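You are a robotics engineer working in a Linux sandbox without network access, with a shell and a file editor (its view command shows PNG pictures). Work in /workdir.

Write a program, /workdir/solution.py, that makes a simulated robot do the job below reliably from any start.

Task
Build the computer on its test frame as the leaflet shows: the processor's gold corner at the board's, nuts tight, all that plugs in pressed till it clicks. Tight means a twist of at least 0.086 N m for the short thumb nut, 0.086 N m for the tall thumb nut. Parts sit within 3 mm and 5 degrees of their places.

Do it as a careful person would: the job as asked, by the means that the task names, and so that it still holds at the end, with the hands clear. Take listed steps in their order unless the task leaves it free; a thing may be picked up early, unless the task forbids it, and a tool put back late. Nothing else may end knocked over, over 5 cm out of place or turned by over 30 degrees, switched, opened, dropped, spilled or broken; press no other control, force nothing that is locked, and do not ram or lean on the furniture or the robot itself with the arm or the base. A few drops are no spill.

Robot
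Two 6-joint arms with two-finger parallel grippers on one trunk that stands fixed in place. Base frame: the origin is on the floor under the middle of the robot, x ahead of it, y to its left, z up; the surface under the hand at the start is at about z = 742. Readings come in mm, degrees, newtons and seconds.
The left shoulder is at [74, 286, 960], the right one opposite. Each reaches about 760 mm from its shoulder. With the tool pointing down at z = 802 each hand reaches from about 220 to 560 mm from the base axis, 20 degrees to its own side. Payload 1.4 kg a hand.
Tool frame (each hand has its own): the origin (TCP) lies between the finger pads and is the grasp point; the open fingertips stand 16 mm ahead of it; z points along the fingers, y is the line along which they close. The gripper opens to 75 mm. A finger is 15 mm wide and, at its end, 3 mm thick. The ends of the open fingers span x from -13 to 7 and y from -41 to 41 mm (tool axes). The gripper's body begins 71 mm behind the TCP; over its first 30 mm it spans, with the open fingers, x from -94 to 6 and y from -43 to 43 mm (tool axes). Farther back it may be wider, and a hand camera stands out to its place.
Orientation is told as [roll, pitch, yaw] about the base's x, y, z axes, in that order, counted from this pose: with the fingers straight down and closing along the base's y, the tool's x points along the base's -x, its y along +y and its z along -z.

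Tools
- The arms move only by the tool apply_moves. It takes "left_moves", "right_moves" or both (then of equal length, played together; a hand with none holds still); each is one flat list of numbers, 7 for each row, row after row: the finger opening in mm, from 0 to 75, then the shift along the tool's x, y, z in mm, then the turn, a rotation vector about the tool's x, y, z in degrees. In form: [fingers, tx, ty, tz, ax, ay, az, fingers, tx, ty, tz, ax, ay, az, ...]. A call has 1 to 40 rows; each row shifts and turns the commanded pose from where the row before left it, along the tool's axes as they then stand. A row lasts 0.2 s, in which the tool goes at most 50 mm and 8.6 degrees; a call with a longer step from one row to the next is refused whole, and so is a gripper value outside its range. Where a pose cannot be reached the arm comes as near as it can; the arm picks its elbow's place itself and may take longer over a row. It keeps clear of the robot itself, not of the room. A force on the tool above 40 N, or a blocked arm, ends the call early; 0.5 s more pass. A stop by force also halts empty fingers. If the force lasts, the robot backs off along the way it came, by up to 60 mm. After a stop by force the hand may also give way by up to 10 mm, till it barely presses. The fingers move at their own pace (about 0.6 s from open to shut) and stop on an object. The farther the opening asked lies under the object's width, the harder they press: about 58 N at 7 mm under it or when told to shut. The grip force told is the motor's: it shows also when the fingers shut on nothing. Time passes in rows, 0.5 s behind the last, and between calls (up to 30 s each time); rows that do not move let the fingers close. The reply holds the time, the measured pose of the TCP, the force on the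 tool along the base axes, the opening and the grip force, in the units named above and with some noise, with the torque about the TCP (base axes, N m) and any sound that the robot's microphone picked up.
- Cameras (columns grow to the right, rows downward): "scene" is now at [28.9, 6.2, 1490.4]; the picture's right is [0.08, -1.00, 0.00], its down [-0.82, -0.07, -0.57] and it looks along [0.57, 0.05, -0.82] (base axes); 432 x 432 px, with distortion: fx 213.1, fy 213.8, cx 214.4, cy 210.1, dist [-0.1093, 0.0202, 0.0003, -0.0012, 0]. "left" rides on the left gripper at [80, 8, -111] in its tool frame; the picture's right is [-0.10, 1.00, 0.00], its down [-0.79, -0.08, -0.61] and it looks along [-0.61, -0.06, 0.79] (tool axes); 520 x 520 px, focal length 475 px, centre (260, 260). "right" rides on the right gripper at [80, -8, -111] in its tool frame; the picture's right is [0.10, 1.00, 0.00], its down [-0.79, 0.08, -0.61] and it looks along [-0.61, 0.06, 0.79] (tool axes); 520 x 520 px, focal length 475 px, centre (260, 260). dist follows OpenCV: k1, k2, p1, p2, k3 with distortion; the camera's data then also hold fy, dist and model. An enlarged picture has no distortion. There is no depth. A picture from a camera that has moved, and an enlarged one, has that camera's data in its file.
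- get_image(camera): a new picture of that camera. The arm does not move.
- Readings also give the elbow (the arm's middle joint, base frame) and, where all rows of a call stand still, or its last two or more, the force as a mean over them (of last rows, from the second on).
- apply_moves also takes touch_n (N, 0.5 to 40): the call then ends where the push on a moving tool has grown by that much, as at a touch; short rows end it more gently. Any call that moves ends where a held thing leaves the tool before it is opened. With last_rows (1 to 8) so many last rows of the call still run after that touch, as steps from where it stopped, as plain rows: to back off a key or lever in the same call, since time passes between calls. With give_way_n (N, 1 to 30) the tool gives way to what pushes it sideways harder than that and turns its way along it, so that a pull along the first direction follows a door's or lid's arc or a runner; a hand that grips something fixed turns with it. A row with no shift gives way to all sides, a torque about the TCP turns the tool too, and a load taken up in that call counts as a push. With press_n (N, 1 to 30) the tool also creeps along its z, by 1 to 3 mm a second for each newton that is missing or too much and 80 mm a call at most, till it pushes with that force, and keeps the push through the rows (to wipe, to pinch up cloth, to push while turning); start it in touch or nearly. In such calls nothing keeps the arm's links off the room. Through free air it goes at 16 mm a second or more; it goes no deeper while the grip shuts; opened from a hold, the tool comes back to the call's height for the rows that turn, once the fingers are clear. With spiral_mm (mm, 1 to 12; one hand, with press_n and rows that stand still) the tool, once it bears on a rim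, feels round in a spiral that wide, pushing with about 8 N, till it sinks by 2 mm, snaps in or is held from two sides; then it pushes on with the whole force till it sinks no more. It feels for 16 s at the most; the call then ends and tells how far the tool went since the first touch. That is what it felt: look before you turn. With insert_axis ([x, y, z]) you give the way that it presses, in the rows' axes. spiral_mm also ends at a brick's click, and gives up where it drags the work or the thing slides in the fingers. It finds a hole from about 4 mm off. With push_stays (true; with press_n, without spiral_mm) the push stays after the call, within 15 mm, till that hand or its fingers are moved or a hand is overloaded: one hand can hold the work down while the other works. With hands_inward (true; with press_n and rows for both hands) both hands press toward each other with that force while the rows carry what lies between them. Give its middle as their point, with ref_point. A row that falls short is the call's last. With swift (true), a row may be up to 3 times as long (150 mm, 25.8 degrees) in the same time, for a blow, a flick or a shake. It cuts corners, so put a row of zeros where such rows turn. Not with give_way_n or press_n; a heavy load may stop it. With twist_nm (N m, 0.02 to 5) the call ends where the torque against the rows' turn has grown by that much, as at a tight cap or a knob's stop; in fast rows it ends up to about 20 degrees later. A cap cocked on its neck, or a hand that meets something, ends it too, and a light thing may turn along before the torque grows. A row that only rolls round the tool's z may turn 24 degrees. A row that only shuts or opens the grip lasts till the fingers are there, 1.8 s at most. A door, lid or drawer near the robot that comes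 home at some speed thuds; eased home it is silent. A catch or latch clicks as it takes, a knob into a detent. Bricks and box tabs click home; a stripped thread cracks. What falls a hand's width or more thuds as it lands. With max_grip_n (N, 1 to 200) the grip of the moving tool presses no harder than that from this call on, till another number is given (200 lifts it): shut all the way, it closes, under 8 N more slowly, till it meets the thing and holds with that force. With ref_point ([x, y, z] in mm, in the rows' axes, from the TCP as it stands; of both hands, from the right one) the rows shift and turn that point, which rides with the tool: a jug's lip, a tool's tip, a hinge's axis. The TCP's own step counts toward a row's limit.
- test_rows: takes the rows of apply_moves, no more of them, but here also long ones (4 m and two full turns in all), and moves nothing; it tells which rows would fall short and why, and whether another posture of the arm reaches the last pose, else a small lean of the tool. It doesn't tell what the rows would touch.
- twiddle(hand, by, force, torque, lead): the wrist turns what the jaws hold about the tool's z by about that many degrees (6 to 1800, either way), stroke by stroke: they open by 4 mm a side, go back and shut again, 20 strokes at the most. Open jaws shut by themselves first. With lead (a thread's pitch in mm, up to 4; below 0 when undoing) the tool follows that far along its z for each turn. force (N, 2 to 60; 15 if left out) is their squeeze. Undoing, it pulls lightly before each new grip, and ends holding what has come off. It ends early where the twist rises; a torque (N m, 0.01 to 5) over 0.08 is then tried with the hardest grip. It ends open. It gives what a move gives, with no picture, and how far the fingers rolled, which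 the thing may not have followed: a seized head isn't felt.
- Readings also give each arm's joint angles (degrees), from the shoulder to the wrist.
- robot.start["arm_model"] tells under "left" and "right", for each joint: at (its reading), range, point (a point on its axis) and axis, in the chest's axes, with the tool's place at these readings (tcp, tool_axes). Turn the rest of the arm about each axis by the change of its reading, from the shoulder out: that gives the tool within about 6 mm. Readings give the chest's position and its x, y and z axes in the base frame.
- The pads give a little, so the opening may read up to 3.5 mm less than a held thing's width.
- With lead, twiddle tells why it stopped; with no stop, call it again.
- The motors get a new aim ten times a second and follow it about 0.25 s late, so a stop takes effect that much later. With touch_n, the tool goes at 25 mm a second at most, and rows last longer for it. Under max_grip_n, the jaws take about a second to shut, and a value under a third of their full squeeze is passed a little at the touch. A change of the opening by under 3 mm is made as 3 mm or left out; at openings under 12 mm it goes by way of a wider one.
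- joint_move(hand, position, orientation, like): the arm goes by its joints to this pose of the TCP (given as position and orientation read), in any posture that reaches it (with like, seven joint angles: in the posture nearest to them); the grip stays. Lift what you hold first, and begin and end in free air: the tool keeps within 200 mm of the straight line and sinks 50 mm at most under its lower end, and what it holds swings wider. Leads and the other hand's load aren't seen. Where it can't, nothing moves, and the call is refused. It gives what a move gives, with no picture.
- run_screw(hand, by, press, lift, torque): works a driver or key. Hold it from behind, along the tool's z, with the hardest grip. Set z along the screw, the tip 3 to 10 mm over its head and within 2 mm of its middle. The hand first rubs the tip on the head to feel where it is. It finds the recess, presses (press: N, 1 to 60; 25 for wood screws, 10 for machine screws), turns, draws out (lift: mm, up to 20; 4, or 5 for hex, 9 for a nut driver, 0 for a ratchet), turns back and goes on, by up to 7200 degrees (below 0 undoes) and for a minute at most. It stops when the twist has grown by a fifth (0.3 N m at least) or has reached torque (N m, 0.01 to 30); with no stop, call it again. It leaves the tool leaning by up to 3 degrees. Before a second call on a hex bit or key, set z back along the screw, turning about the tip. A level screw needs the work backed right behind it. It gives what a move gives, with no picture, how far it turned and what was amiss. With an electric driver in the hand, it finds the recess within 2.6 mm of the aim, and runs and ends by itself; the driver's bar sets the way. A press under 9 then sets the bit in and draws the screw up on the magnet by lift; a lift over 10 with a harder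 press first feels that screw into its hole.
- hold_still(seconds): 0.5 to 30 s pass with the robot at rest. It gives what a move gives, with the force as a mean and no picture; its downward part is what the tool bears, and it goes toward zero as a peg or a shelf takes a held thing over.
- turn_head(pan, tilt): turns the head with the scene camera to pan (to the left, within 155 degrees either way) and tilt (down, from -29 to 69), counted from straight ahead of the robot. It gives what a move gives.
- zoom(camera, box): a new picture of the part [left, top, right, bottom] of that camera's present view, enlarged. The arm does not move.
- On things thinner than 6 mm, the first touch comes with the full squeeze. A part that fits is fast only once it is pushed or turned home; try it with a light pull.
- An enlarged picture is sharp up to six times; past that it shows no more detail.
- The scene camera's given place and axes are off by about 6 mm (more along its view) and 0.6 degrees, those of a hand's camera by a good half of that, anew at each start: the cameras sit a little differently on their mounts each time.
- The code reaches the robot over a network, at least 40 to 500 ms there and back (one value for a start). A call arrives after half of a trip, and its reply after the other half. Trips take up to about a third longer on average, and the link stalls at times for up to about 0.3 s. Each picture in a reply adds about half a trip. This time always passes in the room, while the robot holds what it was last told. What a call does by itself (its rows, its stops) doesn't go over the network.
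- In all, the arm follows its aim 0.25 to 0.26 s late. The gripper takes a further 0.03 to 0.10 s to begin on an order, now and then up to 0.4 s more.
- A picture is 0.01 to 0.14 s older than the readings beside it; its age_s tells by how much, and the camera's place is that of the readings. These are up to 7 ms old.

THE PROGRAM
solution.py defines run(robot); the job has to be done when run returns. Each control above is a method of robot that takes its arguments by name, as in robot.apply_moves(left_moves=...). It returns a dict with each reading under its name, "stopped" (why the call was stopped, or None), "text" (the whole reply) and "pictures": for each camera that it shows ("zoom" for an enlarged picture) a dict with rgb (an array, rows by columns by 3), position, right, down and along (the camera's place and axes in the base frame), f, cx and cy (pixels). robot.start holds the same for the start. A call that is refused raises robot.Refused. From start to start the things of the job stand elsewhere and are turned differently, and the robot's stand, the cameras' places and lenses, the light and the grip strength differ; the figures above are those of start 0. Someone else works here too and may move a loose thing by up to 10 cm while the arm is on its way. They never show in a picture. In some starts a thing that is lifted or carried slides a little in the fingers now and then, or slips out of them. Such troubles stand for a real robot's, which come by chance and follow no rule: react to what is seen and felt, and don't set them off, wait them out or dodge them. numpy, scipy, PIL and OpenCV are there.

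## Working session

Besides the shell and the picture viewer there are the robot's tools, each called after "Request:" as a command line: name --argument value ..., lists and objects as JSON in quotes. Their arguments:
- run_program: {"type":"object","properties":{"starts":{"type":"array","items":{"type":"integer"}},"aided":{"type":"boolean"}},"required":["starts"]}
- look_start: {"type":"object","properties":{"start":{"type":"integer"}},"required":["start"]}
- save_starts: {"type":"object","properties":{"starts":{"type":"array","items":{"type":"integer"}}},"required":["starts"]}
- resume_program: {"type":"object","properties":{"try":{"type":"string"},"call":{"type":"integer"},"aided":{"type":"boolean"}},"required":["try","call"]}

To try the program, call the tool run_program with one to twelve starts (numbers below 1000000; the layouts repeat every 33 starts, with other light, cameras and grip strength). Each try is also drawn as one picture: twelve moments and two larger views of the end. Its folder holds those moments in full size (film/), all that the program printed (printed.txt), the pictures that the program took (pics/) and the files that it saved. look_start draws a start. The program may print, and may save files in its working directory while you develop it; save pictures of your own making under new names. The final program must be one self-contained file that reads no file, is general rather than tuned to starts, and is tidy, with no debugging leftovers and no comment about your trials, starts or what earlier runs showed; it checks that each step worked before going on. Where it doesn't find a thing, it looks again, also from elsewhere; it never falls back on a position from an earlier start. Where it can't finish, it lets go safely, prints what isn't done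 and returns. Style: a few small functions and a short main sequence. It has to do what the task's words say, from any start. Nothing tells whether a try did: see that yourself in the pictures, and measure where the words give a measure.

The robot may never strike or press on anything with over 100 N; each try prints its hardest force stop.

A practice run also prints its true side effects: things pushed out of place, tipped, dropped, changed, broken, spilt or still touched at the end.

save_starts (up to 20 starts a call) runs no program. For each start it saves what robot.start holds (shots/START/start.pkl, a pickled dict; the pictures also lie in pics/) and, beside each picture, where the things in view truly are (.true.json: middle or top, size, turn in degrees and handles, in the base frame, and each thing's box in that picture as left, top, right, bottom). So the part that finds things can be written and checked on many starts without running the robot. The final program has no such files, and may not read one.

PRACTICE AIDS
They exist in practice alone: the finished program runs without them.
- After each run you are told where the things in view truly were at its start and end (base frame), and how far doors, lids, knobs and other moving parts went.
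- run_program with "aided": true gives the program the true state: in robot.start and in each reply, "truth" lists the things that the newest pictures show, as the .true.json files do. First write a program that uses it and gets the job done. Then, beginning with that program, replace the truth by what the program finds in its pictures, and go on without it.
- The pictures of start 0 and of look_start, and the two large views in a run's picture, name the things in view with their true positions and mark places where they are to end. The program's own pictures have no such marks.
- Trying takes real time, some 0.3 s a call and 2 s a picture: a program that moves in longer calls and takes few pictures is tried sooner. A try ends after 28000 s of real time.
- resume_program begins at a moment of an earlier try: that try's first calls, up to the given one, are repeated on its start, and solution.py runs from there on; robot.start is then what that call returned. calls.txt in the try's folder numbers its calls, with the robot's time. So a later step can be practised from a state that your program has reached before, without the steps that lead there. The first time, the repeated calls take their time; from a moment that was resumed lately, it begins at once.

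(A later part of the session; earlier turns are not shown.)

```bash
cd /workdir && cat src/50_world.py src/55_search.py
```

```text
# ---------------------------------------------------------------- what is where: one Kalman filter over things, hands and cameras

def lever(point, pivot):
    """Restates a small motion about a point as one about the pivot."""
    matrix = np.eye(6)
    matrix[:3, 3:] = np.radians(np.cross(np.eye(3), pivot - point)).T
    return matrix


def both(pose):
    return np.kron(np.eye(2), pose[:3, :3])


class Thing:
    """A shape whose pose is known, within some doubt, in the axes of the thing that carries it."""

    def __init__(self, world, name, solids, parent=None, local=None, doubt=(0,) * 6):
        self.world, self.name, self.solids = world, name, solids
        self.parent, self.local = parent, np.eye(4) if local is None else local
        self.states = world.admit(self, doubt)

    def base(self):
        return self.parent.pose() if self.parent else np.eye(4)

    def pose(self):
        return self.base() @ self.local

    def place(self):
        return self.pose()[:3, 3]

    def levers(self, pivot):
        """How the thing moves about the pivot with each of the filter's states."""
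        matrix = self.parent.levers(pivot) if self.parent else np.zeros((6, len(self.world.doubt)))
        matrix[:, self.states] += lever(self.place(), pivot) @ both(self.base())
        return matrix

    def correct(self, change):
        self.local = about(self.local[:3, 3], change[self.states]) @ self.local

    def loosen(self, doubt, axes=None, pivot=None):
        """Adds doubt: mm and degrees along the axes of a pose (the base's if none), about a pivot (the thing's origin)."""
        spread = both(self.base()).T @ (np.eye(6) if pivot is None else lever(pivot, self.place()))
        spread = spread @ both(np.eye(4) if axes is None else axes) * doubt
        self.world.doubt[self.states, self.states] += spread @ spread.T

    def unsettle(self):
        """Allows for a push or a slip that has moved the thing."""
        if isinstance(self.parent, Hand):
            self.loosen((3, .3, 3, 1, 12, 1), self.base(), self.parent.place())
        elif self.parent:
            self.parent.unsettle()
        else:
            self.loosen((5, 5, .2, .05, .05, 2))

    def settle(self, parent, local, doubt):
        """Forgets where the thing was and takes it to be at this pose on the parent."""
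        self.parent, self.local = parent, local
        self.world.doubt[self.states] = self.world.doubt[:, self.states] = 0
        self.loosen(doubt, self.pose())

    def hand_to(self, parent):
        """From now on the thing, where it is, moves with this parent (None: it stands on the table)."""
        pose, change = self.pose(), np.eye(len(self.world.doubt))
        relative = self.levers(pose[:3, 3]) - (parent.levers(pose[:3, 3]) if parent else 0)
        self.parent = parent
        self.local = inv(self.base()) @ pose
        change[self.states] = both(self.base()).T @ relative
        self.world.doubt = change @ self.world.doubt @ change.T

    def bodies(self):
        return [(self.solids, self.pose())] if self.solids else []

    def rides_on(self, other):
        return self is other or bool(self.parent) and self.parent.rides_on(other)


class Hand(Thing):
    """A gripper. Its pose is the reading, corrected for errors of the tool, the joints, the stand and for passing play."""

    PLAY = np.array([1.4, 1.4, 1.4, .25, .25, .25])
    DOUBT = np.r_[[2] * 3, [1.5] * 3, [.6, 1, 1, 2.5, 1.5, 2], [4] * 3, [.4] * 3, PLAY]

    def __init__(self, world, side):
        super().__init__(world, side, None, doubt=self.DOUBT)
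        self.side, self.shoulder = side, np.array([60, 300 * SIDE[side], 960.])
        self.errors, self.gap, self.joints = np.zeros((4, 6)), 75., None
        self.camera = Thing(world, side, None, self, MOUNT[side], (3, 1.7, 3.7, .3, .3, .3))

    def take(self, reading):
        """Takes in a new reading; the farther the arm has gone, the less of its play is as it was."""
        if self.joints is not None:
            keep = np.exp(-norm(step_to(chain(self.side, self.joints)[0], reading) * [1, 1, 1, 3, 3, 3]) / 250)
            doubt, play = self.world.doubt, slice(self.states.stop - 6, self.states.stop)
            self.errors[3] *= keep
            doubt[play] *= keep
            doubt[:, play] *= keep
            doubt[play, play] += np.diag(self.PLAY ** 2 * (1 - keep ** 2))
        self.joints = joints_for(self.side, reading)
        self.local = self.pose_at(self.joints)

    def pose_at(self, joints):
        tool, offsets, stand, play = self.errors
        pose = about(self.shoulder, stand) @ chain(self.side, joints + offsets)[0] @ about(0 * Z, tool)
        return about(pose[:3, 3], play) @ pose

    def joints_at(self, poses):
        """What the joints will read when the tool truly is at a pose, or at each of many."""
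        tool, offsets, stand, play = self.errors
        plain = inv(about(0 * Z, play)) @ poses
        plain[..., :3, 3] = poses[..., :3, 3] - play[:3]
        return joints_for(self.side, inv(about(self.shoulder, stand)) @ plain @ inv(about(0 * Z, tool))) - offsets

    def levers(self, pivot):
        matrix = np.zeros((6, len(self.world.doubt)))
        matrix[:, self.states] = lever(self.place(), pivot) @ np.hstack(
            [both(self.local), jacobian(self.side, self.joints), lever(self.shoulder, self.place()), np.eye(6)])
        return matrix

    def unsettle(self):
        play = slice(self.states.stop - 6, self.states.stop)
        self.world.doubt[play, play] += np.diag(self.PLAY * 2) ** 2

    def forget(self):
        """Forgets what has been learnt of the errors."""
        self.world.doubt[self.states] = self.world.doubt[:, self.states] = self.errors[:] = 0
        self.world.doubt[self.states, self.states] = np.diag(self.DOUBT ** 2)
        self.local = self.pose_at(self.joints)

    def correct(self, change):
        self.errors += change[self.states].reshape(4, 6)
        self.local = self.pose_at(self.joints)

    def bodies(self):
        return gripper(self.local, self.gap)


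class World:
    FLOOR = np.diag([.15, .15, .15, .05, .05, .05]) ** 2

    def __init__(self):
        self.things, self.doubt = [], np.zeros((0, 0))

    def admit(self, thing, doubt):
        known = len(self.doubt)
        self.doubt = np.pad(self.doubt, (0, len(doubt)))
        self.doubt[known:, known:] = np.diag(np.square(doubt))
        self.things.append(thing)
        return slice(known, len(self.doubt))

    def bodies(self, without=()):
        return [body for thing in self.things if thing not in without for body in thing.bodies()]

    def spread(self, thing, other, pivot):
        """The levers and the covariance of one thing's motion against another's."""
        levers = thing.levers(pivot) - other.levers(pivot)
        return levers, levers @ self.doubt @ levers.T + self.FLOOR

    def learn(self, levers, spread, motion, information):
        gain = self.doubt @ levers.T @ inv(spread)
        self.doubt = self.doubt - gain @ (spread - inv(information)) @ gain.T
        self.doubt = (self.doubt + self.doubt.T) / 2
        for thing in self.things:
            thing.correct(gain @ motion)

    def impose(self, thing, other, pose, doubt, axes):
        """Learns that a thing is at a pose, as seen from another, within a doubt along and about the axes of a third pose."""
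        pivot, step = axes[:3, 3], pose @ inv(thing.pose())
        levers, spread = self.spread(thing, other, pivot)
        weight = both(axes) / np.square(doubt) @ both(axes).T
        information = weight + inv(spread)
        self.learn(levers, spread, np.linalg.solve(information, weight @ np.r_[apply(step, pivot) - pivot, turn_of(step)]), information)

    def observe(self, view, thing, whole=None, bodies=None):
        """Fits a thing, with all that rides on it or on the whole, to the view and learns from it if the edges are there.

        If they are few, it tries again with more doubt. Gives their support: 0 if it is too poor, None if too little is in sight."""
        camera, group = view.camera, [other for other in self.things if other.rides_on(whole or thing)]
        bodies = bodies or [body for other in group for body in other.bodies()]
        view.pose, best = camera.pose(), (0, self.doubt.copy(), None)
        for least, handicap in ((.24, 1), (.42, .73)):
            levers, spread = self.spread(thing, camera, thing.place())
            motion, information, support = locate(view, bodies, self.bodies(group), thing.place(), spread)
            merit = support.mean() if len(support) >= 12 else None
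            if merit and merit > max(least, best[0] / handicap):
                best = merit, self.doubt.copy(), (levers, spread, motion, information)
            if merit is None or merit > .42:
                break
            thing.unsettle()
            if camera.parent:
                camera.parent.unsettle()
        _, self.doubt, found = best
        if not found:
            return merit and 0.
        self.learn(*found)
        view.pose = camera.pose()
        return best[0]


# ---------------------------------------------------------------- searching for things whose place is not known

def mosaic(pictures, camera):
    """One view made of enlarged pictures of one camera."""
    views = [View(picture, camera) for picture in pictures]
    corners = np.concatenate([([(0, 0), view.size - 1] - view.centre) / view.f for view in views]) * views[0].f
    low, high = corners.min(0), corners.max(0)
    grid = np.stack(np.meshgrid(*map(np.arange, low, high)), -1) / views[0].f
    rgb = np.zeros((*grid.shape[:2], 3), np.uint8)
    for view, picture in zip(views, pictures):
        pixels = view.centre + view.f * grid
        rgb[view.shows(pixels, 0)] = read_at(picture['rgb'], pixels)[view.shows(pixels, 0)]
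    return View({**pictures[0], 'rgb': rgb, 'cx': -low[0] - PIXEL, 'cy': -low[1] - PIXEL}, camera)


def find_mat(view):
    """The pose of the mat's front left corner."""
    points = np.stack(np.meshgrid(np.arange(100, 800, 2.), np.arange(-800, 800, 2.), TABLE_TOP, indexing='ij'), -1)[:, :, 0]
    red, green, blue = np.moveaxis(read_at(view.rgb, view.project(points)[0]), 2, 0)
    mask = cv2.morphologyEx(np.uint8((blue > 1.35 * red + 5) & (green > 1.2 * red)), cv2.MORPH_OPEN, np.ones((2, 2)))
    front = np.flatnonzero(mask.sum(1) > 60)[0]
    filled = mask[front:front + MAT_DEPTH // 2].sum(0) > 12
    right = np.convolve(2. * filled - 1 + filled, np.ones(MAT_WIDTH // 2), 'valid').argmax()
    return shift(points[front, 0, 0], points[0, right, 1] + MAT_WIDTH, TABLE_TOP)


class Looks:
    """A shape as points on its surface, with their normals, weights and colours, and points on its edges."""

    def __init__(self, solids, folds=1):
        random, faces, seams = np.random.default_rng(0), [], []
        for solid in solids:
            hull = ConvexHull(solid.points)
            corners, ends = solid.points[hull.simplices], solid.points[solid.edges]
            area = np.cumsum(norm(np.cross(corners[:, 1] - corners[:, 0], corners[:, 2] - corners[:, 0]), axis=1) / 2)
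            count = int(area[-1] ** .5 * min(2.5, 8 / len(solids) + .3)) + 1
            face = np.searchsorted(area, (np.arange(count) + .5) / count * area[-1])
            points = (random.dirichlet(np.ones(3), count)[..., None] * corners[face]).sum(1)
            faces.append(np.c_[points, hull.equations[face, :3], np.tile([area[-1] / count, *solid.colour], (count, 1))])
            seams.append(np.c_[ends[:, 0], ends[:, 1] - ends[:, 0], solid.faces[:, 0], solid.faces[:, 1]])
        faces, seams = np.concatenate(faces), np.concatenate(seams)
        faces = random.permutation(faces[distance_to(solids, faces[:, :3] + .03 * faces[:, 3:6]) > 0])
        length = np.cumsum(norm(seams[:, 3:6], axis=1))
        seams = seams[np.searchsorted(length, np.linspace(0, length[-1], 400, endpoint=False))]
        seams[:, :3] += seams[:, 3:6] * (np.arange(400)[:, None] * .618 % 1)
        self.seams = np.float32(random.permutation(seams[distance_to(solids, seams[:, :3] + .05 * (seams[:, 6:9] + seams[:, 9:])) > 0])[:240])
        self.colours, self.which = np.unique(faces[:, 7:], axis=0, return_inverse=True)
        weights = faces[:, 6] / np.bincount(self.which, faces[:, 6])[self.which] ** .6
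        self.points, self.normals = np.float32(faces[:, :3]), np.float32(faces[:, 3:6] * weights[:, None])
        self.solids, self.folds, self.size = solids, folds, norm(np.ptp(self.points, axis=0))
        self.middle = np.r_[0, 0, self.points[:, 2].mean()] if folds > 1 else self.points.mean(0)


class Evidence:
    """Tells how much better than the known scene a shape in some pose explains the colours and the edges in a view."""

    def __init__(self, view, scene):
        self.view, self.scene, self.maps = view, scene, {}
        pixels = np.stack(np.meshgrid(*(np.arange(0., n, 2) for n in view.size)), -1)
        self.depth, owner, colour = (v.reshape(*pixels.shape[:2], *v.shape[1:]) for v in cast(view, scene, pixels.reshape(-1, 2)))
        seen, self.mm = view.rgb[::2, ::2], view.f / np.median(self.depth[owner >= 0]) / 2
        light = (colour.sum(2) > 300) & (colour[..., 2] > 150) & (seen.sum(2) > 0)
        self.seen = seen * np.clip(np.median(colour[light].sum(1) / seen[light].sum(1)), .7, 1.7) if light.sum() > 99 else seen
        points = view.pose[:3, 3] + view.rays(pixels) * self.depth[..., None]
        shade = Heights([body for body in scene if body[0] not in (PALM, *FINGERS)]).at(points, 6) > points[..., 2] + 3
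        match = np.maximum(colour_match(self.seen, colour), shade * colour_match(self.seen, colour * .35))
        self.explained = np.where(seen.sum(2) == 0, 1, np.where(owner < 0, .5, match))
        known = cv2.morphologyEx(np.float32(colour), cv2.MORPH_GRADIENT, np.ones((3, 3))).max(2) > 15
        self.edges = orientation_field(view, 1.)[::2, ::2] * np.float32(1 - .8 * known)[..., None]
        stripes = (norm(cv2.GaussianBlur(self.edges, (0, 0), max(2 * self.mm, 3)), axis=2) / .35) ** 4
        self.edges, self.explained = self.edges / (1 + stripes[..., None]), self.explained / (1 + stripes)
        self.seen += (cv2.GaussianBlur(self.seen, (0, 0), 1.2 * self.mm) - self.seen) * (stripes / (1 + stripes))[..., None]

    def colours(self, looks):
        """For each colour of a shape, how well it suits each pixel: in itself and against the known scene, taken together."""
        if looks not in self.maps:
            self.maps[looks] = np.float32([colour_match(self.seen, colour * .9) - .7 * self.explained for colour in looks.colours])
        return self.maps[looks]

    def cells(self, local):
        """For points in the camera's axes, their cells in the maps and whether they are in sight."""
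        u, v = ((self.view.centre[k] + self.view.f * local[k] / np.maximum(local[2], 1)) / 2 + .5 for k in (0, 1))
        inside = (u >= 0) & (v >= 0) & (u < self.depth.shape[1]) & (v < self.depth.shape[0])
        cells = np.int32(v * inside) * self.depth.shape[1] + np.int32(u * inside)
        return cells, inside & (local[2] < self.depth.ravel()[cells] + 4)

    def suggests(self, looks, points):
        """How much unexplained colour of the shape, and how many unexplained edges, there are round each point."""
        cells, seen = self.cells(apply(inv(self.view.pose), points + 8 * Z).T)
        odd = (self.colours(looks).max(0) - .3 * self.explained).clip(0) + norm(self.edges, axis=2)
        return seen * cv2.blur(odd, (int(looks.size / 3 * self.mm) + 1,) * 2).ravel()[cells]

    def score(self, looks, poses, blur, share=1.):
        """For each pose, sums for the colours and for the edges, blurred by so many mm, and their weights."""
        poses = np.float32(inv(self.view.pose) @ poses)
        turns, places = poses[:, :3, :3].transpose(1, 0, 2), poses[:, :3, 3].T[..., None]
        eyes, count, seams = -(turns * places).sum(0), int(len(looks.points) * share), looks.seams[:int(len(looks.seams) * share)]

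        def facing(points, normals):
            return eyes @ normals.T - (points * normals).sum(1)

        cells, seen = self.cells(turns @ looks.points[:count].T + places)
        weight = facing(looks.points[:count], looks.normals[:count]).clip(0) / norm(eyes, axis=1, keepdims=True)
        gain = self.colours(looks).reshape(len(looks.colours), -1)[looks.which[:count], cells]
        sums = [(gain * weight * seen).sum(1), (weight * (.4 + .6 * seen)).sum(1)]
        if blur not in self.maps:
            width = max(blur * self.mm, .5)
            self.maps[blur] = cv2.GaussianBlur(self.edges, (0, 0), width).reshape(-1, 2).T * np.float32(np.hypot(1, width))
        (x, y, z), (dx, dy, dz) = local, _ = turns @ seams[:, :3].T + places, turns @ seams[:, 3:6].T
        (cells, seen), a, b = self.cells(local), y * dz - z * dy, z * dx - x * dz
        first, second = facing(seams[:, :3], seams[:, 6:9]) > 0, facing(seams[:, :3], seams[:, 9:]) > 0
        weight = (first != second) + np.float32(.5) * (first & ((seams[:, 6:9] * seams[:, 9:]).sum(1) < .7) & second)
        gain = ((self.maps[blur][0][cells] * (a * a - b * b) + self.maps[blur][1][cells] * 2 * a * b) / (a * a + b * b + 1e-3)).clip(-.3, .7)
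        return np.array(sums + [(gain * weight * seen).sum(1), (weight * (.4 + .6 * seen)).sum(1)])


def rate(evidence, looks, poses, blur, share=1.):
    """For each pose, how well the colours and how well the edges speak for it in all the views."""
    sums = np.hstack([sum(e.score(looks, poses[k:k + 1000], blur, share) for e in evidence) for k in range(0, len(poses), 1000)])
    return sums[0] / (sums[1].mean() + 1e-6) + sums[2] / (sums[3] + 1e-6)


def jitter(random, poses, pivot, doubt):
    """The poses, each shifted and turned at random about a point of the shape."""
    steps, places = random.normal(size=(len(poses), 6)) * doubt, poses[:, :3, :3] @ pivot + poses[:, :3, 3]
    moved = poses.copy()
    moved[:, :3, :3] = Rotation.from_rotvec(steps[:, 3:], degrees=True).as_matrix() @ poses[:, :3, :3]
    moved[:, :3, 3] = places + steps[:, :3] - moved[:, :3, :3] @ pivot
    return moved


def distinct(poses, scores, looks, gap, count):
    """The best poses, no two of which are alike, and not all in one neighbourhood."""
    poses, scores, chosen = poses[np.argsort(-scores)[:3000]], -np.sort(-scores)[:3000], []
    marks = poses[:, :3, :3] @ (looks.middle + looks.size / 4 * np.r_[[Z, -Z]]).T + poses[:, :3, 3:]
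    while len(chosen) < count and scores.max() > -np.inf:
        k = scores.argmax()
        chosen.append(poses[k])
        spin = abs(np.angle((poses[:, :3, 0] @ poses[k, :3, :2] @ [1, 1j]) ** looks.folds)) / looks.folds
        away = norm(marks - marks[k], axis=1).max(1)
        scores = np.where(np.maximum(away, spin * looks.size / 3) > gap, scores - 2 / count * (away < 2 * looks.size), -np.inf)
    return np.array(chosen)


def seek(evidence, looks, poses, doubt, unlikely, known=(), tries=6):
    """Improves the best of many poses by trial, then fits them and the known ones to the edges. Gives the best merit and its pose.

    unlikely gives a penalty for each of some poses."""
    random, found = np.random.default_rng(0), []
    for level, (fine, count) in enumerate(((1, 150), (.6, 60), (.35, 25), (.2, tries))):
        scores = rate(evidence, looks, poses, fine * looks.size / 30, 1 if level else .35) - unlikely(poses)
        best = distinct(poses, scores, looks, looks.size / 12 + doubt[0] * (count == tries), count)
        poses = np.r_[best, jitter(random, np.repeat(best, 3000 // count, 0), looks.middle, fine * np.array(doubt))]
    for pose in [*known, *best]:
        spread, supports, sums = np.diag(np.square(doubt)) / 4, [], 0
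        for e in evidence:
            pivot = apply(pose, looks.middle)
            motion, information, support = locate(e.view, [(looks.solids, pose)], e.scene, pivot, spread)
            pose, spread = about(pivot, motion) @ pose, inv(information) + np.diag([2] * 3 + [.1] * 3)
            supports, sums = supports + list(support), sums + e.score(looks, pose[None], looks.size / 100)[:, 0]
        merit = (sums[::2] / np.maximum(sums[1::2], 1e-6)).sum() - unlikely(pose[None])[0]
        found.append((merit * sum(supports) / (len(supports) + 5), pose))
    return max(found, key=lambda f: f[0])


def favour(view, scene, solids, pose, other):
    """How much better the colours in a view suit a shape in the other pose, at each pixel where the two poses differ."""
    corners = view.project(apply(pose, np.concatenate([solid.box for solid in solids])))[0].clip(0, view.size - 1)
    pixels = np.stack(np.meshgrid(*np.linspace(corners.min(0), corners.max(0), 40).T), -1)
    (_, owner, first), (_, _, second) = (cast(view, [(solids, p), *scene], pixels.reshape(-1, 2)) for p in (pose, other))
    seen, differ = read_at(view.rgb, pixels).reshape(-1, 3), (owner == 0) & (norm(first - second, axis=1) > 80)
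    return list((colour_match(seen, second) - colour_match(seen, first))[differ])


def grid(x0, x1, y0, y1, step, z=0.):
    return np.stack(np.meshgrid(np.arange(x0, x1, step), np.arange(y0, y1, step), z), -1).reshape(-1, 3)
```

```bash
cd /workdir && cat exp/ed.py exp/fk.sh exp/fake.py exp/t_fake.py exp/off.py exp/build.py exp/r3.py; ls exp | tr '\n' ' '; ls runs | tail -30 | tr '\n' ' '
```

```text
def sub(f,*pairs):
    s=open('/workdir/src/'+f).read()
    for a,b in zip(pairs[::2],pairs[1::2]):
        assert a in s,(f,a); s=s.replace(a,b)
    open('/workdir/src/'+f,'w').write(s)
def between(f,a,b,new):
    s=open('/workdir/src/'+f).read(); i=s.index(a); j=s.index(b,i+1) if b else len(s)
    open('/workdir/src/'+f,'w').write(s[:i]+new+s[j:])
# fk.sh starts... : dry runs on two cores
export OMP_NUM_THREADS=1 OPENBLAS_NUM_THREADS=1; cd /workdir
printf '%s\n' "$@" | xargs -P2 -I{} sh -c 'timeout 1500 python exp/t_fake.py {} > /tmp/fk{}.txt 2>&1'
for s in "$@"; do tail -n 4 /tmp/fk$s.txt | cut -c1-${W:-1100} | grep .; done
def note(*a): pass
def truth(s):
    out={}
    for n in('scene','left','right'):
        for t in json.load(open(f'/workdir/shots/{s}/pics/000_{n}.true.json'))['things']:
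            l=out.setdefault(t['name'],[])
            if not any(norm(np.array(t['centre'])-u['centre'])<3 for u in l): l.append(t)
    return out
def surveyed(s):
    R=pickle.load(open(f'/workdir/runs/006_start{s}/survey.pkl','rb')); pics=[r['pictures']['zoom'] for r in R[1:]]
    class Fake:
        start=globals()['start'](s); Refused=KeyError
        def turn_head(self,**k): return {}
        def get_image(self,camera): return R[0]
    b=Bench(Fake()); b.face_table()
    for a in b.arms:
        a.take(shift(150,520*SIDE[a.side],1000)@turn(z=40*SIDE[a.side])@OVER); a.aim=a.joints
    def ov(): b.view=mosaic(pics,b.head); return b.view
    b.overview=ov; survey(b); return b
def laid(s):
    L=pickle.load(open(f'/workdir/exp/lay{s}.pkl','rb'))
    class Fake: start=globals()['start'](s)
    b=Bench(Fake())
    for a in b.arms:
        a.take(shift(150,520*SIDE[a.side],1000)@turn(z=40*SIDE[a.side])@OVER); a.aim=a.joints
    for t,sol,P in zip((b.table,b.frame,*b.trays),(TABLE,FRAME,LEFT_TRAY,RIGHT_TRAY),(L['table'],L['frame'],*L['trays'])): t.solids=sol; t.local=P
    for i,(p,P) in enumerate(zip(b.parts,L['parts'])):
        if i<12: p.solids=p.kind.solids
        elif P is not None: p.put(None,P,(1,)*6,stray=True)
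    return b
# vision-free dry run of the whole job on surveyed layouts
import traceback
exec(open('exp/v.py').read()); exec(open('src/90_main.py').read()); exec(open('exp/fake.py').read())
VERB=int(os.environ.get('V',0)); TRIES=3
def note(*a):
    if a[0]=='way': OUT.append(''.join('%s%d'%(h[0][0],h[3]) for h in a[1])+'=%.0f'%a[2])
    if a[0]=='  tighten': OUT.append('T%.0f'%a[1])
    if a[0]=='  watcher' and a[1]>5.5: OUT.append('w%.0f'%a[1])
    if a[0]=='handles': OUT.append('H%s'%a[1][:2])
    if a[0]=='TROUBLE': OUT.append('TROUBLE %s'%str(a[1])[-130:])
    if VERB: print(*a)
class Sim:
    def __init__(s,b): s.b=b; s.pose={a.side:chain(a.side,a.joints)[0] for a in b.arms}; s.gap={a.side:75 for a in b.arms}; s.width={}; s.t=0; s.snap=False; s.turned=0
    def reply(s,text='',stopped=None):
        r=dict(text=text,stopped=stopped)
        for k,P in s.pose.items(): r.update({k+'_position':P[:3,3],k+'_orientation':Rotation.from_matrix(P[:3,:3]*[-1,1,-1]).as_euler('xyz',degrees=True),k+'_finger_gap':s.gap[k],k+'_contact_force':[0,0,0]})
        return r
    def apply_moves(s,**k):
        for a in s.b.arms:
            if a.side+'_moves' not in k: continue
            rows=np.reshape(k[a.side+'_moves'],(-1,7)); f=3 if k.get('swift') else 1; s.t+=len(rows)*.2+.8
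            assert len(rows)<=40 and norm(rows[:,1:4],axis=1).max()<50*f and norm(rows[:,4:],axis=1).max()<8.6*f,rows
            if k.get('twist_nm') and s.turned>2200: return s.reply('stopped: the torque grew; the commanded pose is now the measured one','torque')
            for r in rows:
                P=s.pose[a.side]=s.pose[a.side]@shift(*r[1:4])@turn(*r[4:]); s.turned+=max(r[6],0)*(r[0]==0)
                d=distance_to(CHEST,apply(P,BODY_DOTS)).min()
                if d<2: OUT.append('CHEST%.0f'%d)
                if 0<=s.gap[a.side]: 
                    near=apart((a.shoulder,P),(a.other().shoulder,s.pose[a.other().side]))
                    if near<135: OUT.append('ARMS%.0f'%near)
            s.gap[a.side]=rows[0,0] or s.width[a.side]
        t,s.snap='snap'*s.snap,False
        return s.reply(t)
_close,_stroke,_handles,_tighten=close_on,stroke,handles,tighten
def close_on(b,p,h): b.robot.width[h.arm.side]=h.width-1; _close(b,p,h)
def stroke(p,a,*r): a.bench.robot.width[a.side]=14; return _stroke(p,a,*r)
def tighten(b,*r): b.robot.turned=0; _tighten(b,*r)
def handles(b,m):
    pair=_handles(b,m); b.robot.width={h.arm.side:h.width for h in pair}; return pair
Arm.land=lambda s,poses,f,p: s.glide(*poses)
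def push(s,pose,f,p): s.bench.robot.snap=bool(f[2]<-10); s.glide(pose); return True
Arm.push=push; Bench.look=lambda s,a:1; Bench.examine=lambda *a:1; Bench.picture=lambda *a:1; World.observe=lambda *a:1; Part.turn_round=lambda *a:False
World.impose=lambda *a:None; DRAG=DRAG*0
_draw=draw_frame
def draw_frame(b,m):
    global lead
    keep=lead; lead=lambda *a:0
    try: _draw(b,m)
    finally: lead=keep
def spot(b,p,*a,**k): return bool(p.solids)
def survey(b):
    for a in b.arms: a.park()
for s in map(int,sys.argv[1:]):
    b=laid(s); b.robot=Sim(b); OUT=[]; t0=time.time()
    for p in b.parts:
        if not p.solids: p.put(None,shift(200,150,748)@p.kind.rests[1],(1,)*6,stray=True)
        elif p.stray:
            P=p.pose(); 
            if tilt_of(P)<25: P=shift(*P[:3,3])@turn(z=yaw_of(P))
            p.local=shift(z=-b.heights(p,b.chest,*b.arms).headroom(P[None],p.kind.feet,0)[0])@P
    persist(bring_frame_near,b)
    for i,(kind,on_board,seat) in enumerate(STEPS):
        part=next(p for p in b.parts if p.kind is kind and not p.fitted); OUT.append('|%d'%i); t=time.time(); parent=b.board if on_board else b.frame
        if os.environ.get('AT')==str(i): exec(open('/tmp/at.py').read()); sys.exit()
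        if os.environ.get('AT'): part.fitted=True; part.put(parent,seat,(1,)*6); continue
        try: persist(mount,b,part,parent,seat)
        except Exception as e:
            part.fitted=True; part.settle(parent,seat,(1,)*6)
            for a in b.arms: a.release(); a.lift(40); a.park()
        if time.time()-t>15: OUT.append('(%.0fs)'%(time.time()-t))
    print(s,' '.join(k for k,_ in itertools.groupby(OUT)).replace(' |','|'),'sim %.0f cpu %.0f\n'%(b.robot.t,time.time()-t0),flush=True)
# offline bench from a saved state, with views of a run
exec(open('/workdir/exp/v.py').read())
def note(*a): pass
def bench_at(run,tag):
    st=pickle.load(open(f'/workdir/runs/{run}/state_{tag}.pkl','rb'))
    class Fake: start=globals()['start'](0)
    bench=Bench(Fake()); th=bench.world.things; bench.lenses=st['lenses']; bench.world.doubt=st['doubt'].copy()
    for t,d in zip(th,st['things']):
        for k,v in d.items():
            if k=='has': t.solids=(t.kind.solids if isinstance(t,Part) else SHAPES[t.name]) if v else None
            else: setattr(t,k,th[v[1]] if isinstance(v,tuple) and v[0]=='T' else v)
    return bench
def camera_at(run,call):
    C=[int(l.split()[0]) for l in open(f'/workdir/runs/{run}/calls.txt') if l.split()[-1] in('zoom','get_image')]
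    F=sorted(glob.glob(f'/workdir/runs/{run}/pics/*.png'),key=lambda f:int(os.path.basename(f).split('_')[0]))
    return F[C.index(call)-len(C)]
def view_in(bench,run,call,gap=75):
    v=viewat(run,call); arm=min(bench.arms,key=lambda a:min(1e3*(not np.isfinite(strain(joints_for(a.side,v.told@inv(MOUNT[a.side]))))),1e3)+(a.side!=side_of(run,call)))
    arm=bench.arms[side_of(run,call)=='right']; arm.take(v.told@inv(MOUNT[arm.side])); arm.gap=gap; v.pose=arm.camera.pose(); v.arm=arm; return v
def side_of(run,call):
    v=viewat(run,call); best=None
    for l in open(f'/workdir/runs/{run}/trace.txt'):
        w=l.split()
        if len(w)>5 and w[2]=='.' and int(w[0])<call:
            import re
            for s,p in re.findall(r' ([lr]) n\d+ p\[(.*?)\]',l): 
                best=best or {}; best[s]=np.array(p.split(),float)
    return {'l':'left','r':'right'}[min(best,key=lambda s:norm(best[s]-(v.told@inv(MOUNT['left']))[:3,3]))]
# build.py script.py [run tag]  -> solution.py (dev build; with a saved state embedded for resume)
import sys,glob,base64,zlib,pickle
s=''.join(open(f).read() for f in sorted(glob.glob('/workdir/src/[0-9]*.py')))
if len(sys.argv)>1:
    s+=open('/workdir/exp/dev.py').read()+'\nSTATE=None\n'
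    if len(sys.argv)>2:
        raw=open(f'/workdir/runs/{sys.argv[2]}/state_{sys.argv[3]}.pkl','rb').read(); print('resume at call',pickle.loads(raw)['calls'])
        s+='STATE=pickle.loads(zlib.decompress(base64.b64decode(%r))); TAG=%r\n'%(base64.b64encode(zlib.compress(raw)).decode(),sys.argv[3])
    s+=open(sys.argv[1]).read()
compile(s,'solution.py','exec'); open('/workdir/solution.py','w').write(s)
TRIES=5
def run(robot):
    try:
        if STATE: bench=restore_state(robot,STATE); first=int(TAG)
        else:
            bench=Bench(robot); bench.face_table(); persist(survey,bench); save_state(bench,'s'); first=0; persist(calibrate,bench,bench.arms)
            persist(bring_frame_near,bench)
        for i,(kind,on_board,seat) in list(enumerate(STEPS))[first:globals().get('LAST',99)]:
            note('STEP',i,kind.name); save_state(bench,str(i))
            part=next(p for p in bench.parts if p.kind is kind and not p.fitted)
            try: persist(mount,bench,part,bench.board if on_board else bench.frame,seat)
            except Exception as e:
                note('FAILED',i,e); print(i,str(e)[:70])
                if i==0: break
                with contextlib.suppress(Exception): recover(bench); stand_down(bench)
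                for arm in bench.arms:
                    if arm.load: arm.load.put(None,arm.load.pose(),(1,)*6); arm.load.solids=None; arm.release()
                part.fitted=True
            finish()
        persist(stand_down,bench); note('STEP',20,'end')
    except Exception:
        print(traceback.format_exc()[-400:])
    finish()
base.py build.py cases.pkl cases.py dev.py e1.py e2.py e3.py e4.py e5.py e6.py ed.py fake.py fing.pkl fk.sh lay0.pkl lay1.pkl lay10.pkl lay11.pkl lay2.pkl lay3.pkl lay4.pkl lay5.pkl lay6.pkl lay7.pkl lay8.pkl lay9.pkl ltray.pkl mod1.py mod2.py ms.py mv.py new0.pkl new1.pkl new10.pkl new11.pkl new2.pkl new3.pkl new4.pkl new5.pkl new6.pkl new7.pkl new8.pkl new9.pkl off.py par.sh pk.py poses.pkl probe_pts.pkl r1.py r2.py r3.py r4.py r5.py r6.py rtray.pkl scam.pkl show.py src_v1 src_v2 src_v3 sum.py t_cand.py t_fake.py t_plan.py t_spot.py t_survey.py t_survey.sh te.py tr.sh tt.py u.py v.py wt.py 015_start0 015_start7 015_start9 016_start0 016_start4 016_start7 017_start0 018_start0 019_start0 020_start0 021_start0 021_start4 021_start7 021_start9 022_start1 022_start11 022_start3 022_start5 023_start10 023_start11 023_start2 023_start3 024_start12 024_start13 024_start14 024_start15 024_start16 024_start17 024_start18 024_start19 
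```

```bash
cd /workdir && cat exp/dev.py exp/tr.sh exp/sum.py exp/v.py; grep -h "grasp off" runs/02[1-3]_start*/trace.txt | awk '{print $0}' | sed 's/.*grasp off//' | tr -d '[]' | awk '{printf "%s ", $3}' | tr ' ' '\n' | sort -n | tr '\n' ' '
```

```text
# ================= development shim (not part of the final program)
import pickle, time, traceback, base64, zlib, io, sys
np.set_printoptions(precision=1, suppress=True, linewidth=250)
class DEV: calls=0; seen=[]; trace=open('trace.txt','w'); now=0; truth={}; bench=None
def note(*a):
    print('%d t%.0f'%(DEV.calls,DEV.now),*[round(x,2) if isinstance(x,float) else x for x in a],file=DEV.trace,flush=True)
_call=Bench.call
def _logged(self,name,**k):
    DEV.calls+=1; r=_call(self,name,**k); DEV.now=r.get('time_s',DEV.now)
    if 'left_position' in r:
        extra=[l for l in r['text'].split('\n') if l and not l.startswith(('time_s','left_','right_','chest','head'))]
        arms=[a for a in self.arms if a.side+'_moves' in k or k.get('hand')==a.side]
        note('   .',name[:5],*['%s n%d p%s F%s g%.1f d%s'%(a.side[0],len(k.get(a.side+'_moves',[]))//7,a.place(),a.force,a.gap,a.aim-a.joints) if 0 else '%s n%d p%s F%s g%.1f'%(a.side[0],len(k.get(a.side+'_moves',[]))//7,a.place(),a.force,a.gap) for a in arms],*extra)
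    for t in r.get('truth') or []: DEV.truth.setdefault(t['name'],[]).append((DEV.calls,t))
    return r
Bench.call=_logged
_picture=Bench.picture
def _pic(self,*a,**k):
    v=_picture(self,*a,**k); v.call=DEV.calls; return v
Bench.picture=_pic
_observe=World.observe
def _obs(self,view,thing,*a,**k):
    camera=view.camera
    things=[thing]
    before=inv(camera.pose())@things[0].pose(); t=time.time(); s=_observe(self,view,thing,*a,**k)
    after=inv(camera.pose())@things[0].pose(); step=step_to(camera.pose()@before,camera.pose()@after)
    note('   ~',getattr(view,'call',0),things[0].name,s if s is None else round(float(s),2),step,'%.1fs'%(time.time()-t))
    DEV.seen.append(dict(call=getattr(view,'call',0),name=things[0].name,support=s,camera=camera.pose(),poses=[(t.name,t.pose()) for t in self.things if t.solids],hands=[(t.pose(),t.gap) for t in self.things if isinstance(t,Hand)],pose=things[0].pose()))
    return s
World.observe=_obs
def save_state(bench,tag):
    th=bench.world.things; ix={id(t):i for i,t in enumerate(th)}
    st=dict(calls=DEV.calls,doubt=bench.world.doubt,lenses={n:{k:v for k,v in l.items() if k!='rgb'} for n,l in bench.lenses.items()},
        things=[{k:(('T',ix[id(v)]) if isinstance(v,Thing) else v) for k,v in vars(t).items() if k not in('world','bench','kind','solids','states')}|{'has':bool(t.solids)} for t in th],
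        extra={k:v for k,v in vars(bench).items() if isinstance(v,(int,float,str,bool))})
    pickle.dump(st,open('state_%s.pkl'%tag,'wb')); note('STATE',tag)
def restore_state(robot,st):
    robot.start.setdefault('pictures',{}); bench=Bench(robot); th=bench.world.things; bench.lenses=st['lenses']; bench.world.doubt=st['doubt'].copy(); DEV.calls=st['calls']; vars(bench).update(st['extra'])
    shapes={'table':TABLE,'frame':FRAME,'left tray':LEFT_TRAY,'right tray':RIGHT_TRAY,'chest':CHEST}
    for t,d in zip(th,st['things']):
        for k,v in d.items():
            if k=='has': t.solids=(t.kind.solids if isinstance(t,Part) else shapes[t.name]) if v else None
            else: setattr(t,k,th[v[1]] if isinstance(v,tuple) and v[0]=='T' else v)
    return bench
def finish():
    pickle.dump(dict(seen=DEV.seen,truth=DEV.truth),open('seen.pkl','wb'))
# tr.sh run [from] [to] [level]   level 0: notes only, 1: + moves, 2: + fits
awk -v a=${2:-0} -v b=${3:-99999} -v l=${4:-0} '$1>=a && $1<=b { if ($3=="~" && l<2 && !($0 ~ / 0\.0 \[/ && l==1)) next; if ($3=="." && l<1 && $0 !~ /stop|ound|reach|twid/) next; print }' /workdir/runs/$1/trace.txt | sed -e "s/ [a-z]* joints allow[^]]*]//g; s/\[ */[/g; s/  */ /g; s/\. / /g; s/\.\]/]/g; s/ \]/]/g; s/-0 /0 /g; s/ apply//; s/np\.[a-z]*64//g" | cut -c1-${W:-200}
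# sum.py run... : one line per run: steps with pecks, snap force, troubles
import sys,re
for run in sys.argv[1:]:
    out=[]; 
    for l in open(f'/workdir/runs/{run}/trace.txt'):
        w=l.split()
        if len(w)<3: continue
        if w[2]=='STEP': out.append([w[3]+':'+(w[4][:4] if w[4] not in('short','tall') else w[4][0]+'n')+'@'+w[0]]); p=0
        elif not out: out.append(['start'])
        if w[2]=='way': out[-1].append(''.join(x[0] for x in re.findall(r"'(left|right)'",l)))
        if w[2]=='pecked': out[-1].append('.')
        if w[2]=='pressed': f=w[3]; out[-1].append('!' if f=='30' else '')
        if 'heard' in l:
            h=l.split('heard:')[1].strip(); out[-1].append('<%s>'%h.replace(' ',''))
        if w[2]=='TROUBLE':
            t=' '.join(w[3:]); key=next((v for k,v in (('left the tool','SLIP'),('not where','NW'),('not in sight','NS'),('did not go','NOGO'),('missed','MISS'),('out of reach','REACH'),('no place','NOPL'),('no way','NOWAY'),('caught','CAUGHT'),('force','FORCE'),('tight','TIGHT'),('click','NOCLICK'),('not sit','NOSIT')) if k in t),t[:30])
            out[-1].append(' %s@%s '%(key,w[0]))
    print(run,' | '.join(o[0]+' '+''.join(o[1:]) for o in out).replace('  ',' ')+'\n')
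# offline helpers on top of the src files
import sys,pickle,glob,time,json,os
sys.path.insert(0,'/workdir/exp')
for _f in sorted(glob.glob('/workdir/src/[1-8]*.py')): exec(compile(open(_f).read(),_f,'exec'))
np.set_printoptions(precision=2,suppress=True,linewidth=200)
def load(run): return pickle.load(open(f'/workdir/runs/{run}/log.pkl','rb'))
def start(s): return pickle.load(open(f'/workdir/shots/{s}/start.pkl','rb'))
def pose_rpy(p,o):
    M=shift(*p); M[:3,:3]=Rotation.from_euler('xyz',o,degrees=True).as_matrix()@np.diag([-1.,1,-1]); return M
def logviews(run):
    out=[]
    for i,e in enumerate(load(run)):
        if e['name'] in('get_image','zoom') and e['args']['camera']!='scene':
            v=View(list(e['r']['pictures'].values())[0]); v.side=e['args']['camera']; s=e['state']; v.raw=list(e['r']['pictures'].values())[0]['rgb']
            v.gap=s[v.side+'_finger_gap']; v.q=np.array(s[v.side+'_joint angles'])[[0,1,3,4,5,6]]; v.i=i; v.zoomed=e['name']=='zoom'; v.run=run
            v.key=(run,out[-1].key[1] if v.zoomed else i); out.append(v)
    return out
def synth(v,scene,step=1):
    u=np.stack(np.meshgrid(np.arange(0,v.size[0],step),np.arange(0,v.size[1],step)),-1).astype(float)
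    return cast(v,scene,u.reshape(-1,2))[2].reshape(u.shape[0],-1,3).clip(0,255).astype(np.uint8)
def draw(v,bodies,others=(),k=2,flip=True,crop=None,gamma=.75,spacing=4,size=None):
    im=getattr(v,'raw',v.rgb); im=(255*(np.float32(im)/255)**gamma).astype(np.uint8)[...,::-1]
    p=v.project(outline(v,bodies,others,spacing)[0])[0] if bodies else np.zeros((0,2))
    x0,y0,w=0,0,int(v.size[0])
    if crop is not None:
        c,w=crop; x0,y0=[int(np.clip(a-w/2,0,n-w)) for a,n in zip(c,v.size)]
    if size: k=size/w
    im=np.ascontiguousarray(im[y0:y0+w,x0:x0+w]); im=cv2.resize(im,(int(round(im.shape[1]*k)),int(round(im.shape[0]*k))),interpolation=cv2.INTER_CUBIC)
    for q in (p-[x0,y0]+.5)*k-.5: cv2.circle(im,tuple(int(a*16) for a in q),12,(255,0,255),-1,cv2.LINE_AA,4)
    return np.ascontiguousarray(im[::-1,::-1]) if flip else im
def sheet(ims,cols,path='/tmp/m.png'):
    ims=list(ims)
    while len(ims)%cols: ims.append(ims[0]*0)
    cv2.imwrite(path,np.vstack([np.hstack(ims[i:i+cols]) for i in range(0,len(ims),cols)]))
class Light:
    def __init__(s,points,colour): s.points=np.array(points,float); s.colour=colour
    def moved(s,pose): return Light(apply(pose,s.points),s.colour)
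def light(build,*a):
    global Solid
    keep,Solid=Solid,Light
    try: return build(*a)
    finally: Solid=keep
def adjust(build,P,sig,views,bodies_of,group_of,group_pose,group_sig,reaches=(6,4,3,3),others_of=lambda v:[],spacing=5):
    """build(P)->dict name->solids; bodies_of(v)->[(name,pose)] in the group frame; v.pose = group_pose[g] @ v.base"""
    names=[k for k in P if sig(k)>0]; P0=dict(P); P=dict(P); G=sorted(set(map(group_of,views))); n=len(names); tot={g:np.zeros(6) for g in G}
    for reach in reaches:
        M=build(P); pts={k:np.concatenate([s.points for s in m]) for k,m in M.items()}
        D={k:np.zeros(p.shape+(n,)) for k,p in pts.items()}; E={}
        for j,nm in enumerate(names):
            for k,m in light(build,{**P,nm:P[nm]+.01}).items(): D[k][...,j]=(np.concatenate([s.points for s in m])-pts[k])/.01
        for k,m in M.items(): E[k]=np.concatenate([s.edges+o for s,o in zip(m,np.cumsum([0]+[len(s.points) for s in m]))])
        data=[]
        for v in views:
            g=group_of(v); v.pose=group_pose[g]@v.base; bl=bodies_of(v)
            for bi,(k,pose) in enumerate(bl):
                p,nr,col,kn=outline(v,[(M[k],pose)],[(M[a],b) for j,(a,b) in enumerate(bl) if j!=bi]+others_of(v),spacing)
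                if len(p)<3: continue
                l=apply(inv(pose),p); A,B=pts[k][E[k][:,0]],pts[k][E[k][:,1]]; d=B-A
                t=(((l[:,None]-A)*d).sum(2)/(d*d).sum(1)).clip(0,1); e=norm(A+t[...,None]*d-l[:,None],axis=2).argmin(1); t=t[np.arange(len(e)),e][:,None,None]
                dp=(1-t)*D[k][E[k][e,0]]+t*D[k][E[k][e,1]]
                s=slopes(v,p,nr,v.pose[:3,3]); off,q=edge_evidence(v,v.project(p)[0],nr,col,kn,reach)
                data.append((G.index(g),np.c_[np.einsum('ni,nij->nj',s[:,:3]@pose[:3,:3],dp),-s],off,q))
        x=np.zeros(n+6*len(G)); pr=np.r_[[1/sig(k)**2 for k in names],np.tile(1/np.square(group_sig),len(G))]; x0=np.r_[[P[k]-P0[k] for k in names],np.concatenate([tot[g] for g in G])]
        for width in np.geomspace(reach*.6,1,5):
            H=np.diag(pr); b=-pr*x0; sup=[]
            for gi,J,off,q in data:
                ix=np.r_[:n,n+6*gi:n+6*gi+6]; w=q/(1+((off-(J@x[ix])[:,None])/width)**2)**2; be=w.argmax(1); r=np.arange(len(be)); w=w[r,be]
                W=J.T*w/(width**2*max(2,len(w)/80)); H[np.ix_(ix,ix)]+=W@J; b[ix]+=W@off[r,be]; sup.append(w)
            x=np.linalg.solve(H,b)
        for j,k in enumerate(names): P[k]+=x[j]
        done=set()
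        for v in views:
            g=group_of(v)
            if g in done: continue
            done.add(g); i=G.index(g); s=x[n+6*i:n+6*i+6]; group_pose[g]=about(v.pose[:3,3],s)@group_pose[g]; tot[g]+=s
        print('support %.3f'%np.concatenate(sup).mean(),end=' ')
    for v in views: v.pose=group_pose[group_of(v)]@v.base
    sd=np.sqrt(np.diag(inv(H))[:n]); print('\n'+' '.join('%s=%.2f(%.2f)'%(k,P[k],s) for k,s in zip(names,sd)))
    return P,tot
def rectify(views,M,xr,yr,s,grid=20,z=0):
    Xg,Yg=np.meshgrid(np.arange(xr[0],xr[1],1/s),np.arange(yr[1],yr[0],-1/s)); P=apply(M,np.stack([Xg,Yg,Xg*0+z],-1)); st=[]
    for v in views:
        u,d=v.project(P); m=v.shows(u)&(d>30)&(d<450)
        if hasattr(v,'hand'):
            k=cv2.dilate((synth(v,v.hand,4)[...,0]>0).astype(np.uint8),np.ones((7,7))); m&=read_at(k,u/4)==0
        im=read_at(v.rgb,u); im[~m]=np.nan; st.append(im)
    import warnings; warnings.simplefilter('ignore'); can=np.nan_to_num(np.nanmedian(st,0)).astype(np.uint8)[...,::-1].copy()
    for x in np.arange(np.ceil(xr[0]/grid)*grid,xr[1],grid):
        cv2.putText(can,'%d'%x,(int((x-xr[0])*s)-10,12),0,.4,(0,0,255),1)
        for y in np.arange(np.ceil(yr[0]/grid)*grid,yr[1],grid): cv2.circle(can,(int(round((x-xr[0])*s)),int(round((yr[1]-y)*s))),1,(255,0,255),-1)
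    for y in np.arange(np.ceil(yr[0]/grid)*grid,yr[1],grid): cv2.putText(can,'%d'%y,(0,int((yr[1]-y)*s)+4),0,.4,(0,0,255),1)
    return can
def plot(series,w=900,h=170,title=''):
    im=np.full((h,w,3),255,np.uint8); series=[np.asarray(s,float) for s in series]; lo,hi=min(s.min() for s in series),max(s.max() for s in series); n=max(map(len,series))
    for s,c in zip(series,[(200,0,0),(0,0,220),(0,150,0),(0,0,0),(200,0,200),(0,160,200)]):
        p=np.c_[40+np.arange(len(s))*(w-45)/max(n-1,1),h-8-(s-lo)/(hi-lo+1e-9)*(h-16)]; cv2.polylines(im,[np.int32(p*16)],False,c,1,cv2.LINE_AA,4)
    cv2.putText(im,'%.1f %s'%(hi,title),(0,14),0,.45,(0,0,0),1); cv2.putText(im,'%.1f'%lo,(0,h-4),0,.45,(0,0,0),1); im[-1]=150; return im
def seen(run): return pickle.load(open(f'/workdir/runs/{run}/seen.pkl','rb'))
SHAPES={k.name:k.solids for k,_,_ in STEPS}|{'table':TABLE,'frame':FRAME,'left tray':LEFT_TRAY,'right tray':RIGHT_TRAY,'chest':CHEST}
def viewat(run,call):
    C=[int(l.split()[0]) for l in open(f'/workdir/runs/{run}/calls.txt') if l.split()[-1] in('zoom','get_image')]
    F=sorted(glob.glob(f'/workdir/runs/{run}/pics/*.png'),key=lambda f:int(os.path.basename(f).split('_')[0]))
    call=max(c for c in C if c<=call); f=F[C.index(call)-len(C)]; j=json.load(open(f[:-4]+'.json')); j=j.get('camera',j) if isinstance(j.get('camera'),dict) else j
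    rgb=cv2.imread(f)[...,::-1]; v=View({**j,'rgb':rgb}); v.raw=rgb; return v
def shot(run,call,names=None,size=520,crop=None,marks=True):
    call=max(int(l.split()[0]) for l in open(f"/workdir/runs/{run}/calls.txt") if l.split()[-1] in("zoom","get_image") and int(l.split()[0])<=call); v=viewat(run,call); e=[e for e in seen(run)['seen'] if e['call']==call]
    if not e or not marks: return draw(v,[],size=size,crop=crop)
    e=e[-1]; v.pose=e['camera']; hands=[b for P,g in e['hands'] for b in gripper(P,g)]
    B=[(SHAPES[n],P) for n,P in e['poses'] if n not in('table','chest') and (names is None or n in names)]; O=[(SHAPES[n],P) for n,P in e['poses'] if names is not None and n not in names]
    im=draw(v,B+(hands if names is None else []),O+(hands if names is not None else []),size=size,crop=crop,spacing=6); cv2.putText(im,str(call),(4,16),0,.55,(0,255,255),2); return im
_View=View
class _Cam:
    def __init__(s,p): s.p=p
    def pose(s): return s.p
class View(_View):
    def __init__(s,picture,camera=None):
        _View.__init__(s,picture,camera if hasattr(camera,'pose') else _Cam(camera))
        if s.pose is None: s.pose=s.told
-4.6 -3.6 -2.7 -2.2 -2.1 -2. -2. -1.9 -1.9 -1.8 -1.8 -1.7 -1.7 -1.7 -1.7 -1.6 -1.6 -1.6 -1.6 -1.5 -1.5 -1.5 -1.5 -1.5 -1.5 -1.5 -1.4 -1.4 -1.4 -1.4 -1.4 -1.4 -1.4 -1.4 -1.3 -1.3 -1.3 -1.3 -1.3 -1.2 -1.2 -1.2 -1.2 -1.2 -1.2 -1.2 -1.2 -1.2 -1.2 -1.2 -1.1 -1.1 -1.1 -1.1 -1.1 -1.1 -1.1 -1.1 -1.1 -1.1 -1.1 -1.1 -1.1 -1. -1. -1. -1. -1. -1. -1. -1. -1. -1. -1. -1. -0.9 -0.9 -0.9 -0.9 -0.9 -0.9 -0.9 -0.9 -0.9 -0.9 -0.9 -0.9 -0.9 -0.8 -0.8 -0.8 -0.8 -0.8 -0.8 -0.8 -0.8 -0.8 -0.7 -0.7 -0.7 -0.7 -0.7 -0.7 -0.7 -0.6 -0.6 -0.6 -0.6 -0.6 -0.6 -0.6 -0.6 -0.6 -0.5 -0.5 -0.5 -0.5 -0.5 -0.5 -0.5 -0.4 -0.4 -0.4 -0.4 -0.4 -0.4 -0.4 -0.4 -0.4 -0.4 -0.3 -0.3 -0.3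 -0.3 -0.3 -0.3 -0.3 -0.3 -0.3 -0.3 -0.3 -0.2 -0.2 -0.2 -0.2 -0.2 -0.2 -0.2 -0.2 -0.1 -0.1 -0.1 -0.1 -0.1 -0.1 -0.1 -0. -0. 0. 0. 0.1 0.1 0.1 0.1 0.1 0.1 0.1 0.2 0.2 0.2 0.2 0.2 0.2 0.2 0.2 0.2 0.2 0.3 0.4 0.4 0.5 0.5 0.6 0.6 0.6 0.6 0.7 0.7 0.7 0.8 0.8 0.8 0.8 0.9 0.9 0.9 1. 1. 1. 1.1 1.2 1.3 1.3 1.3 1.3 1.4 1.4 1.5 1.7 4.3 4.5 7.4 8.3 10.2 
```

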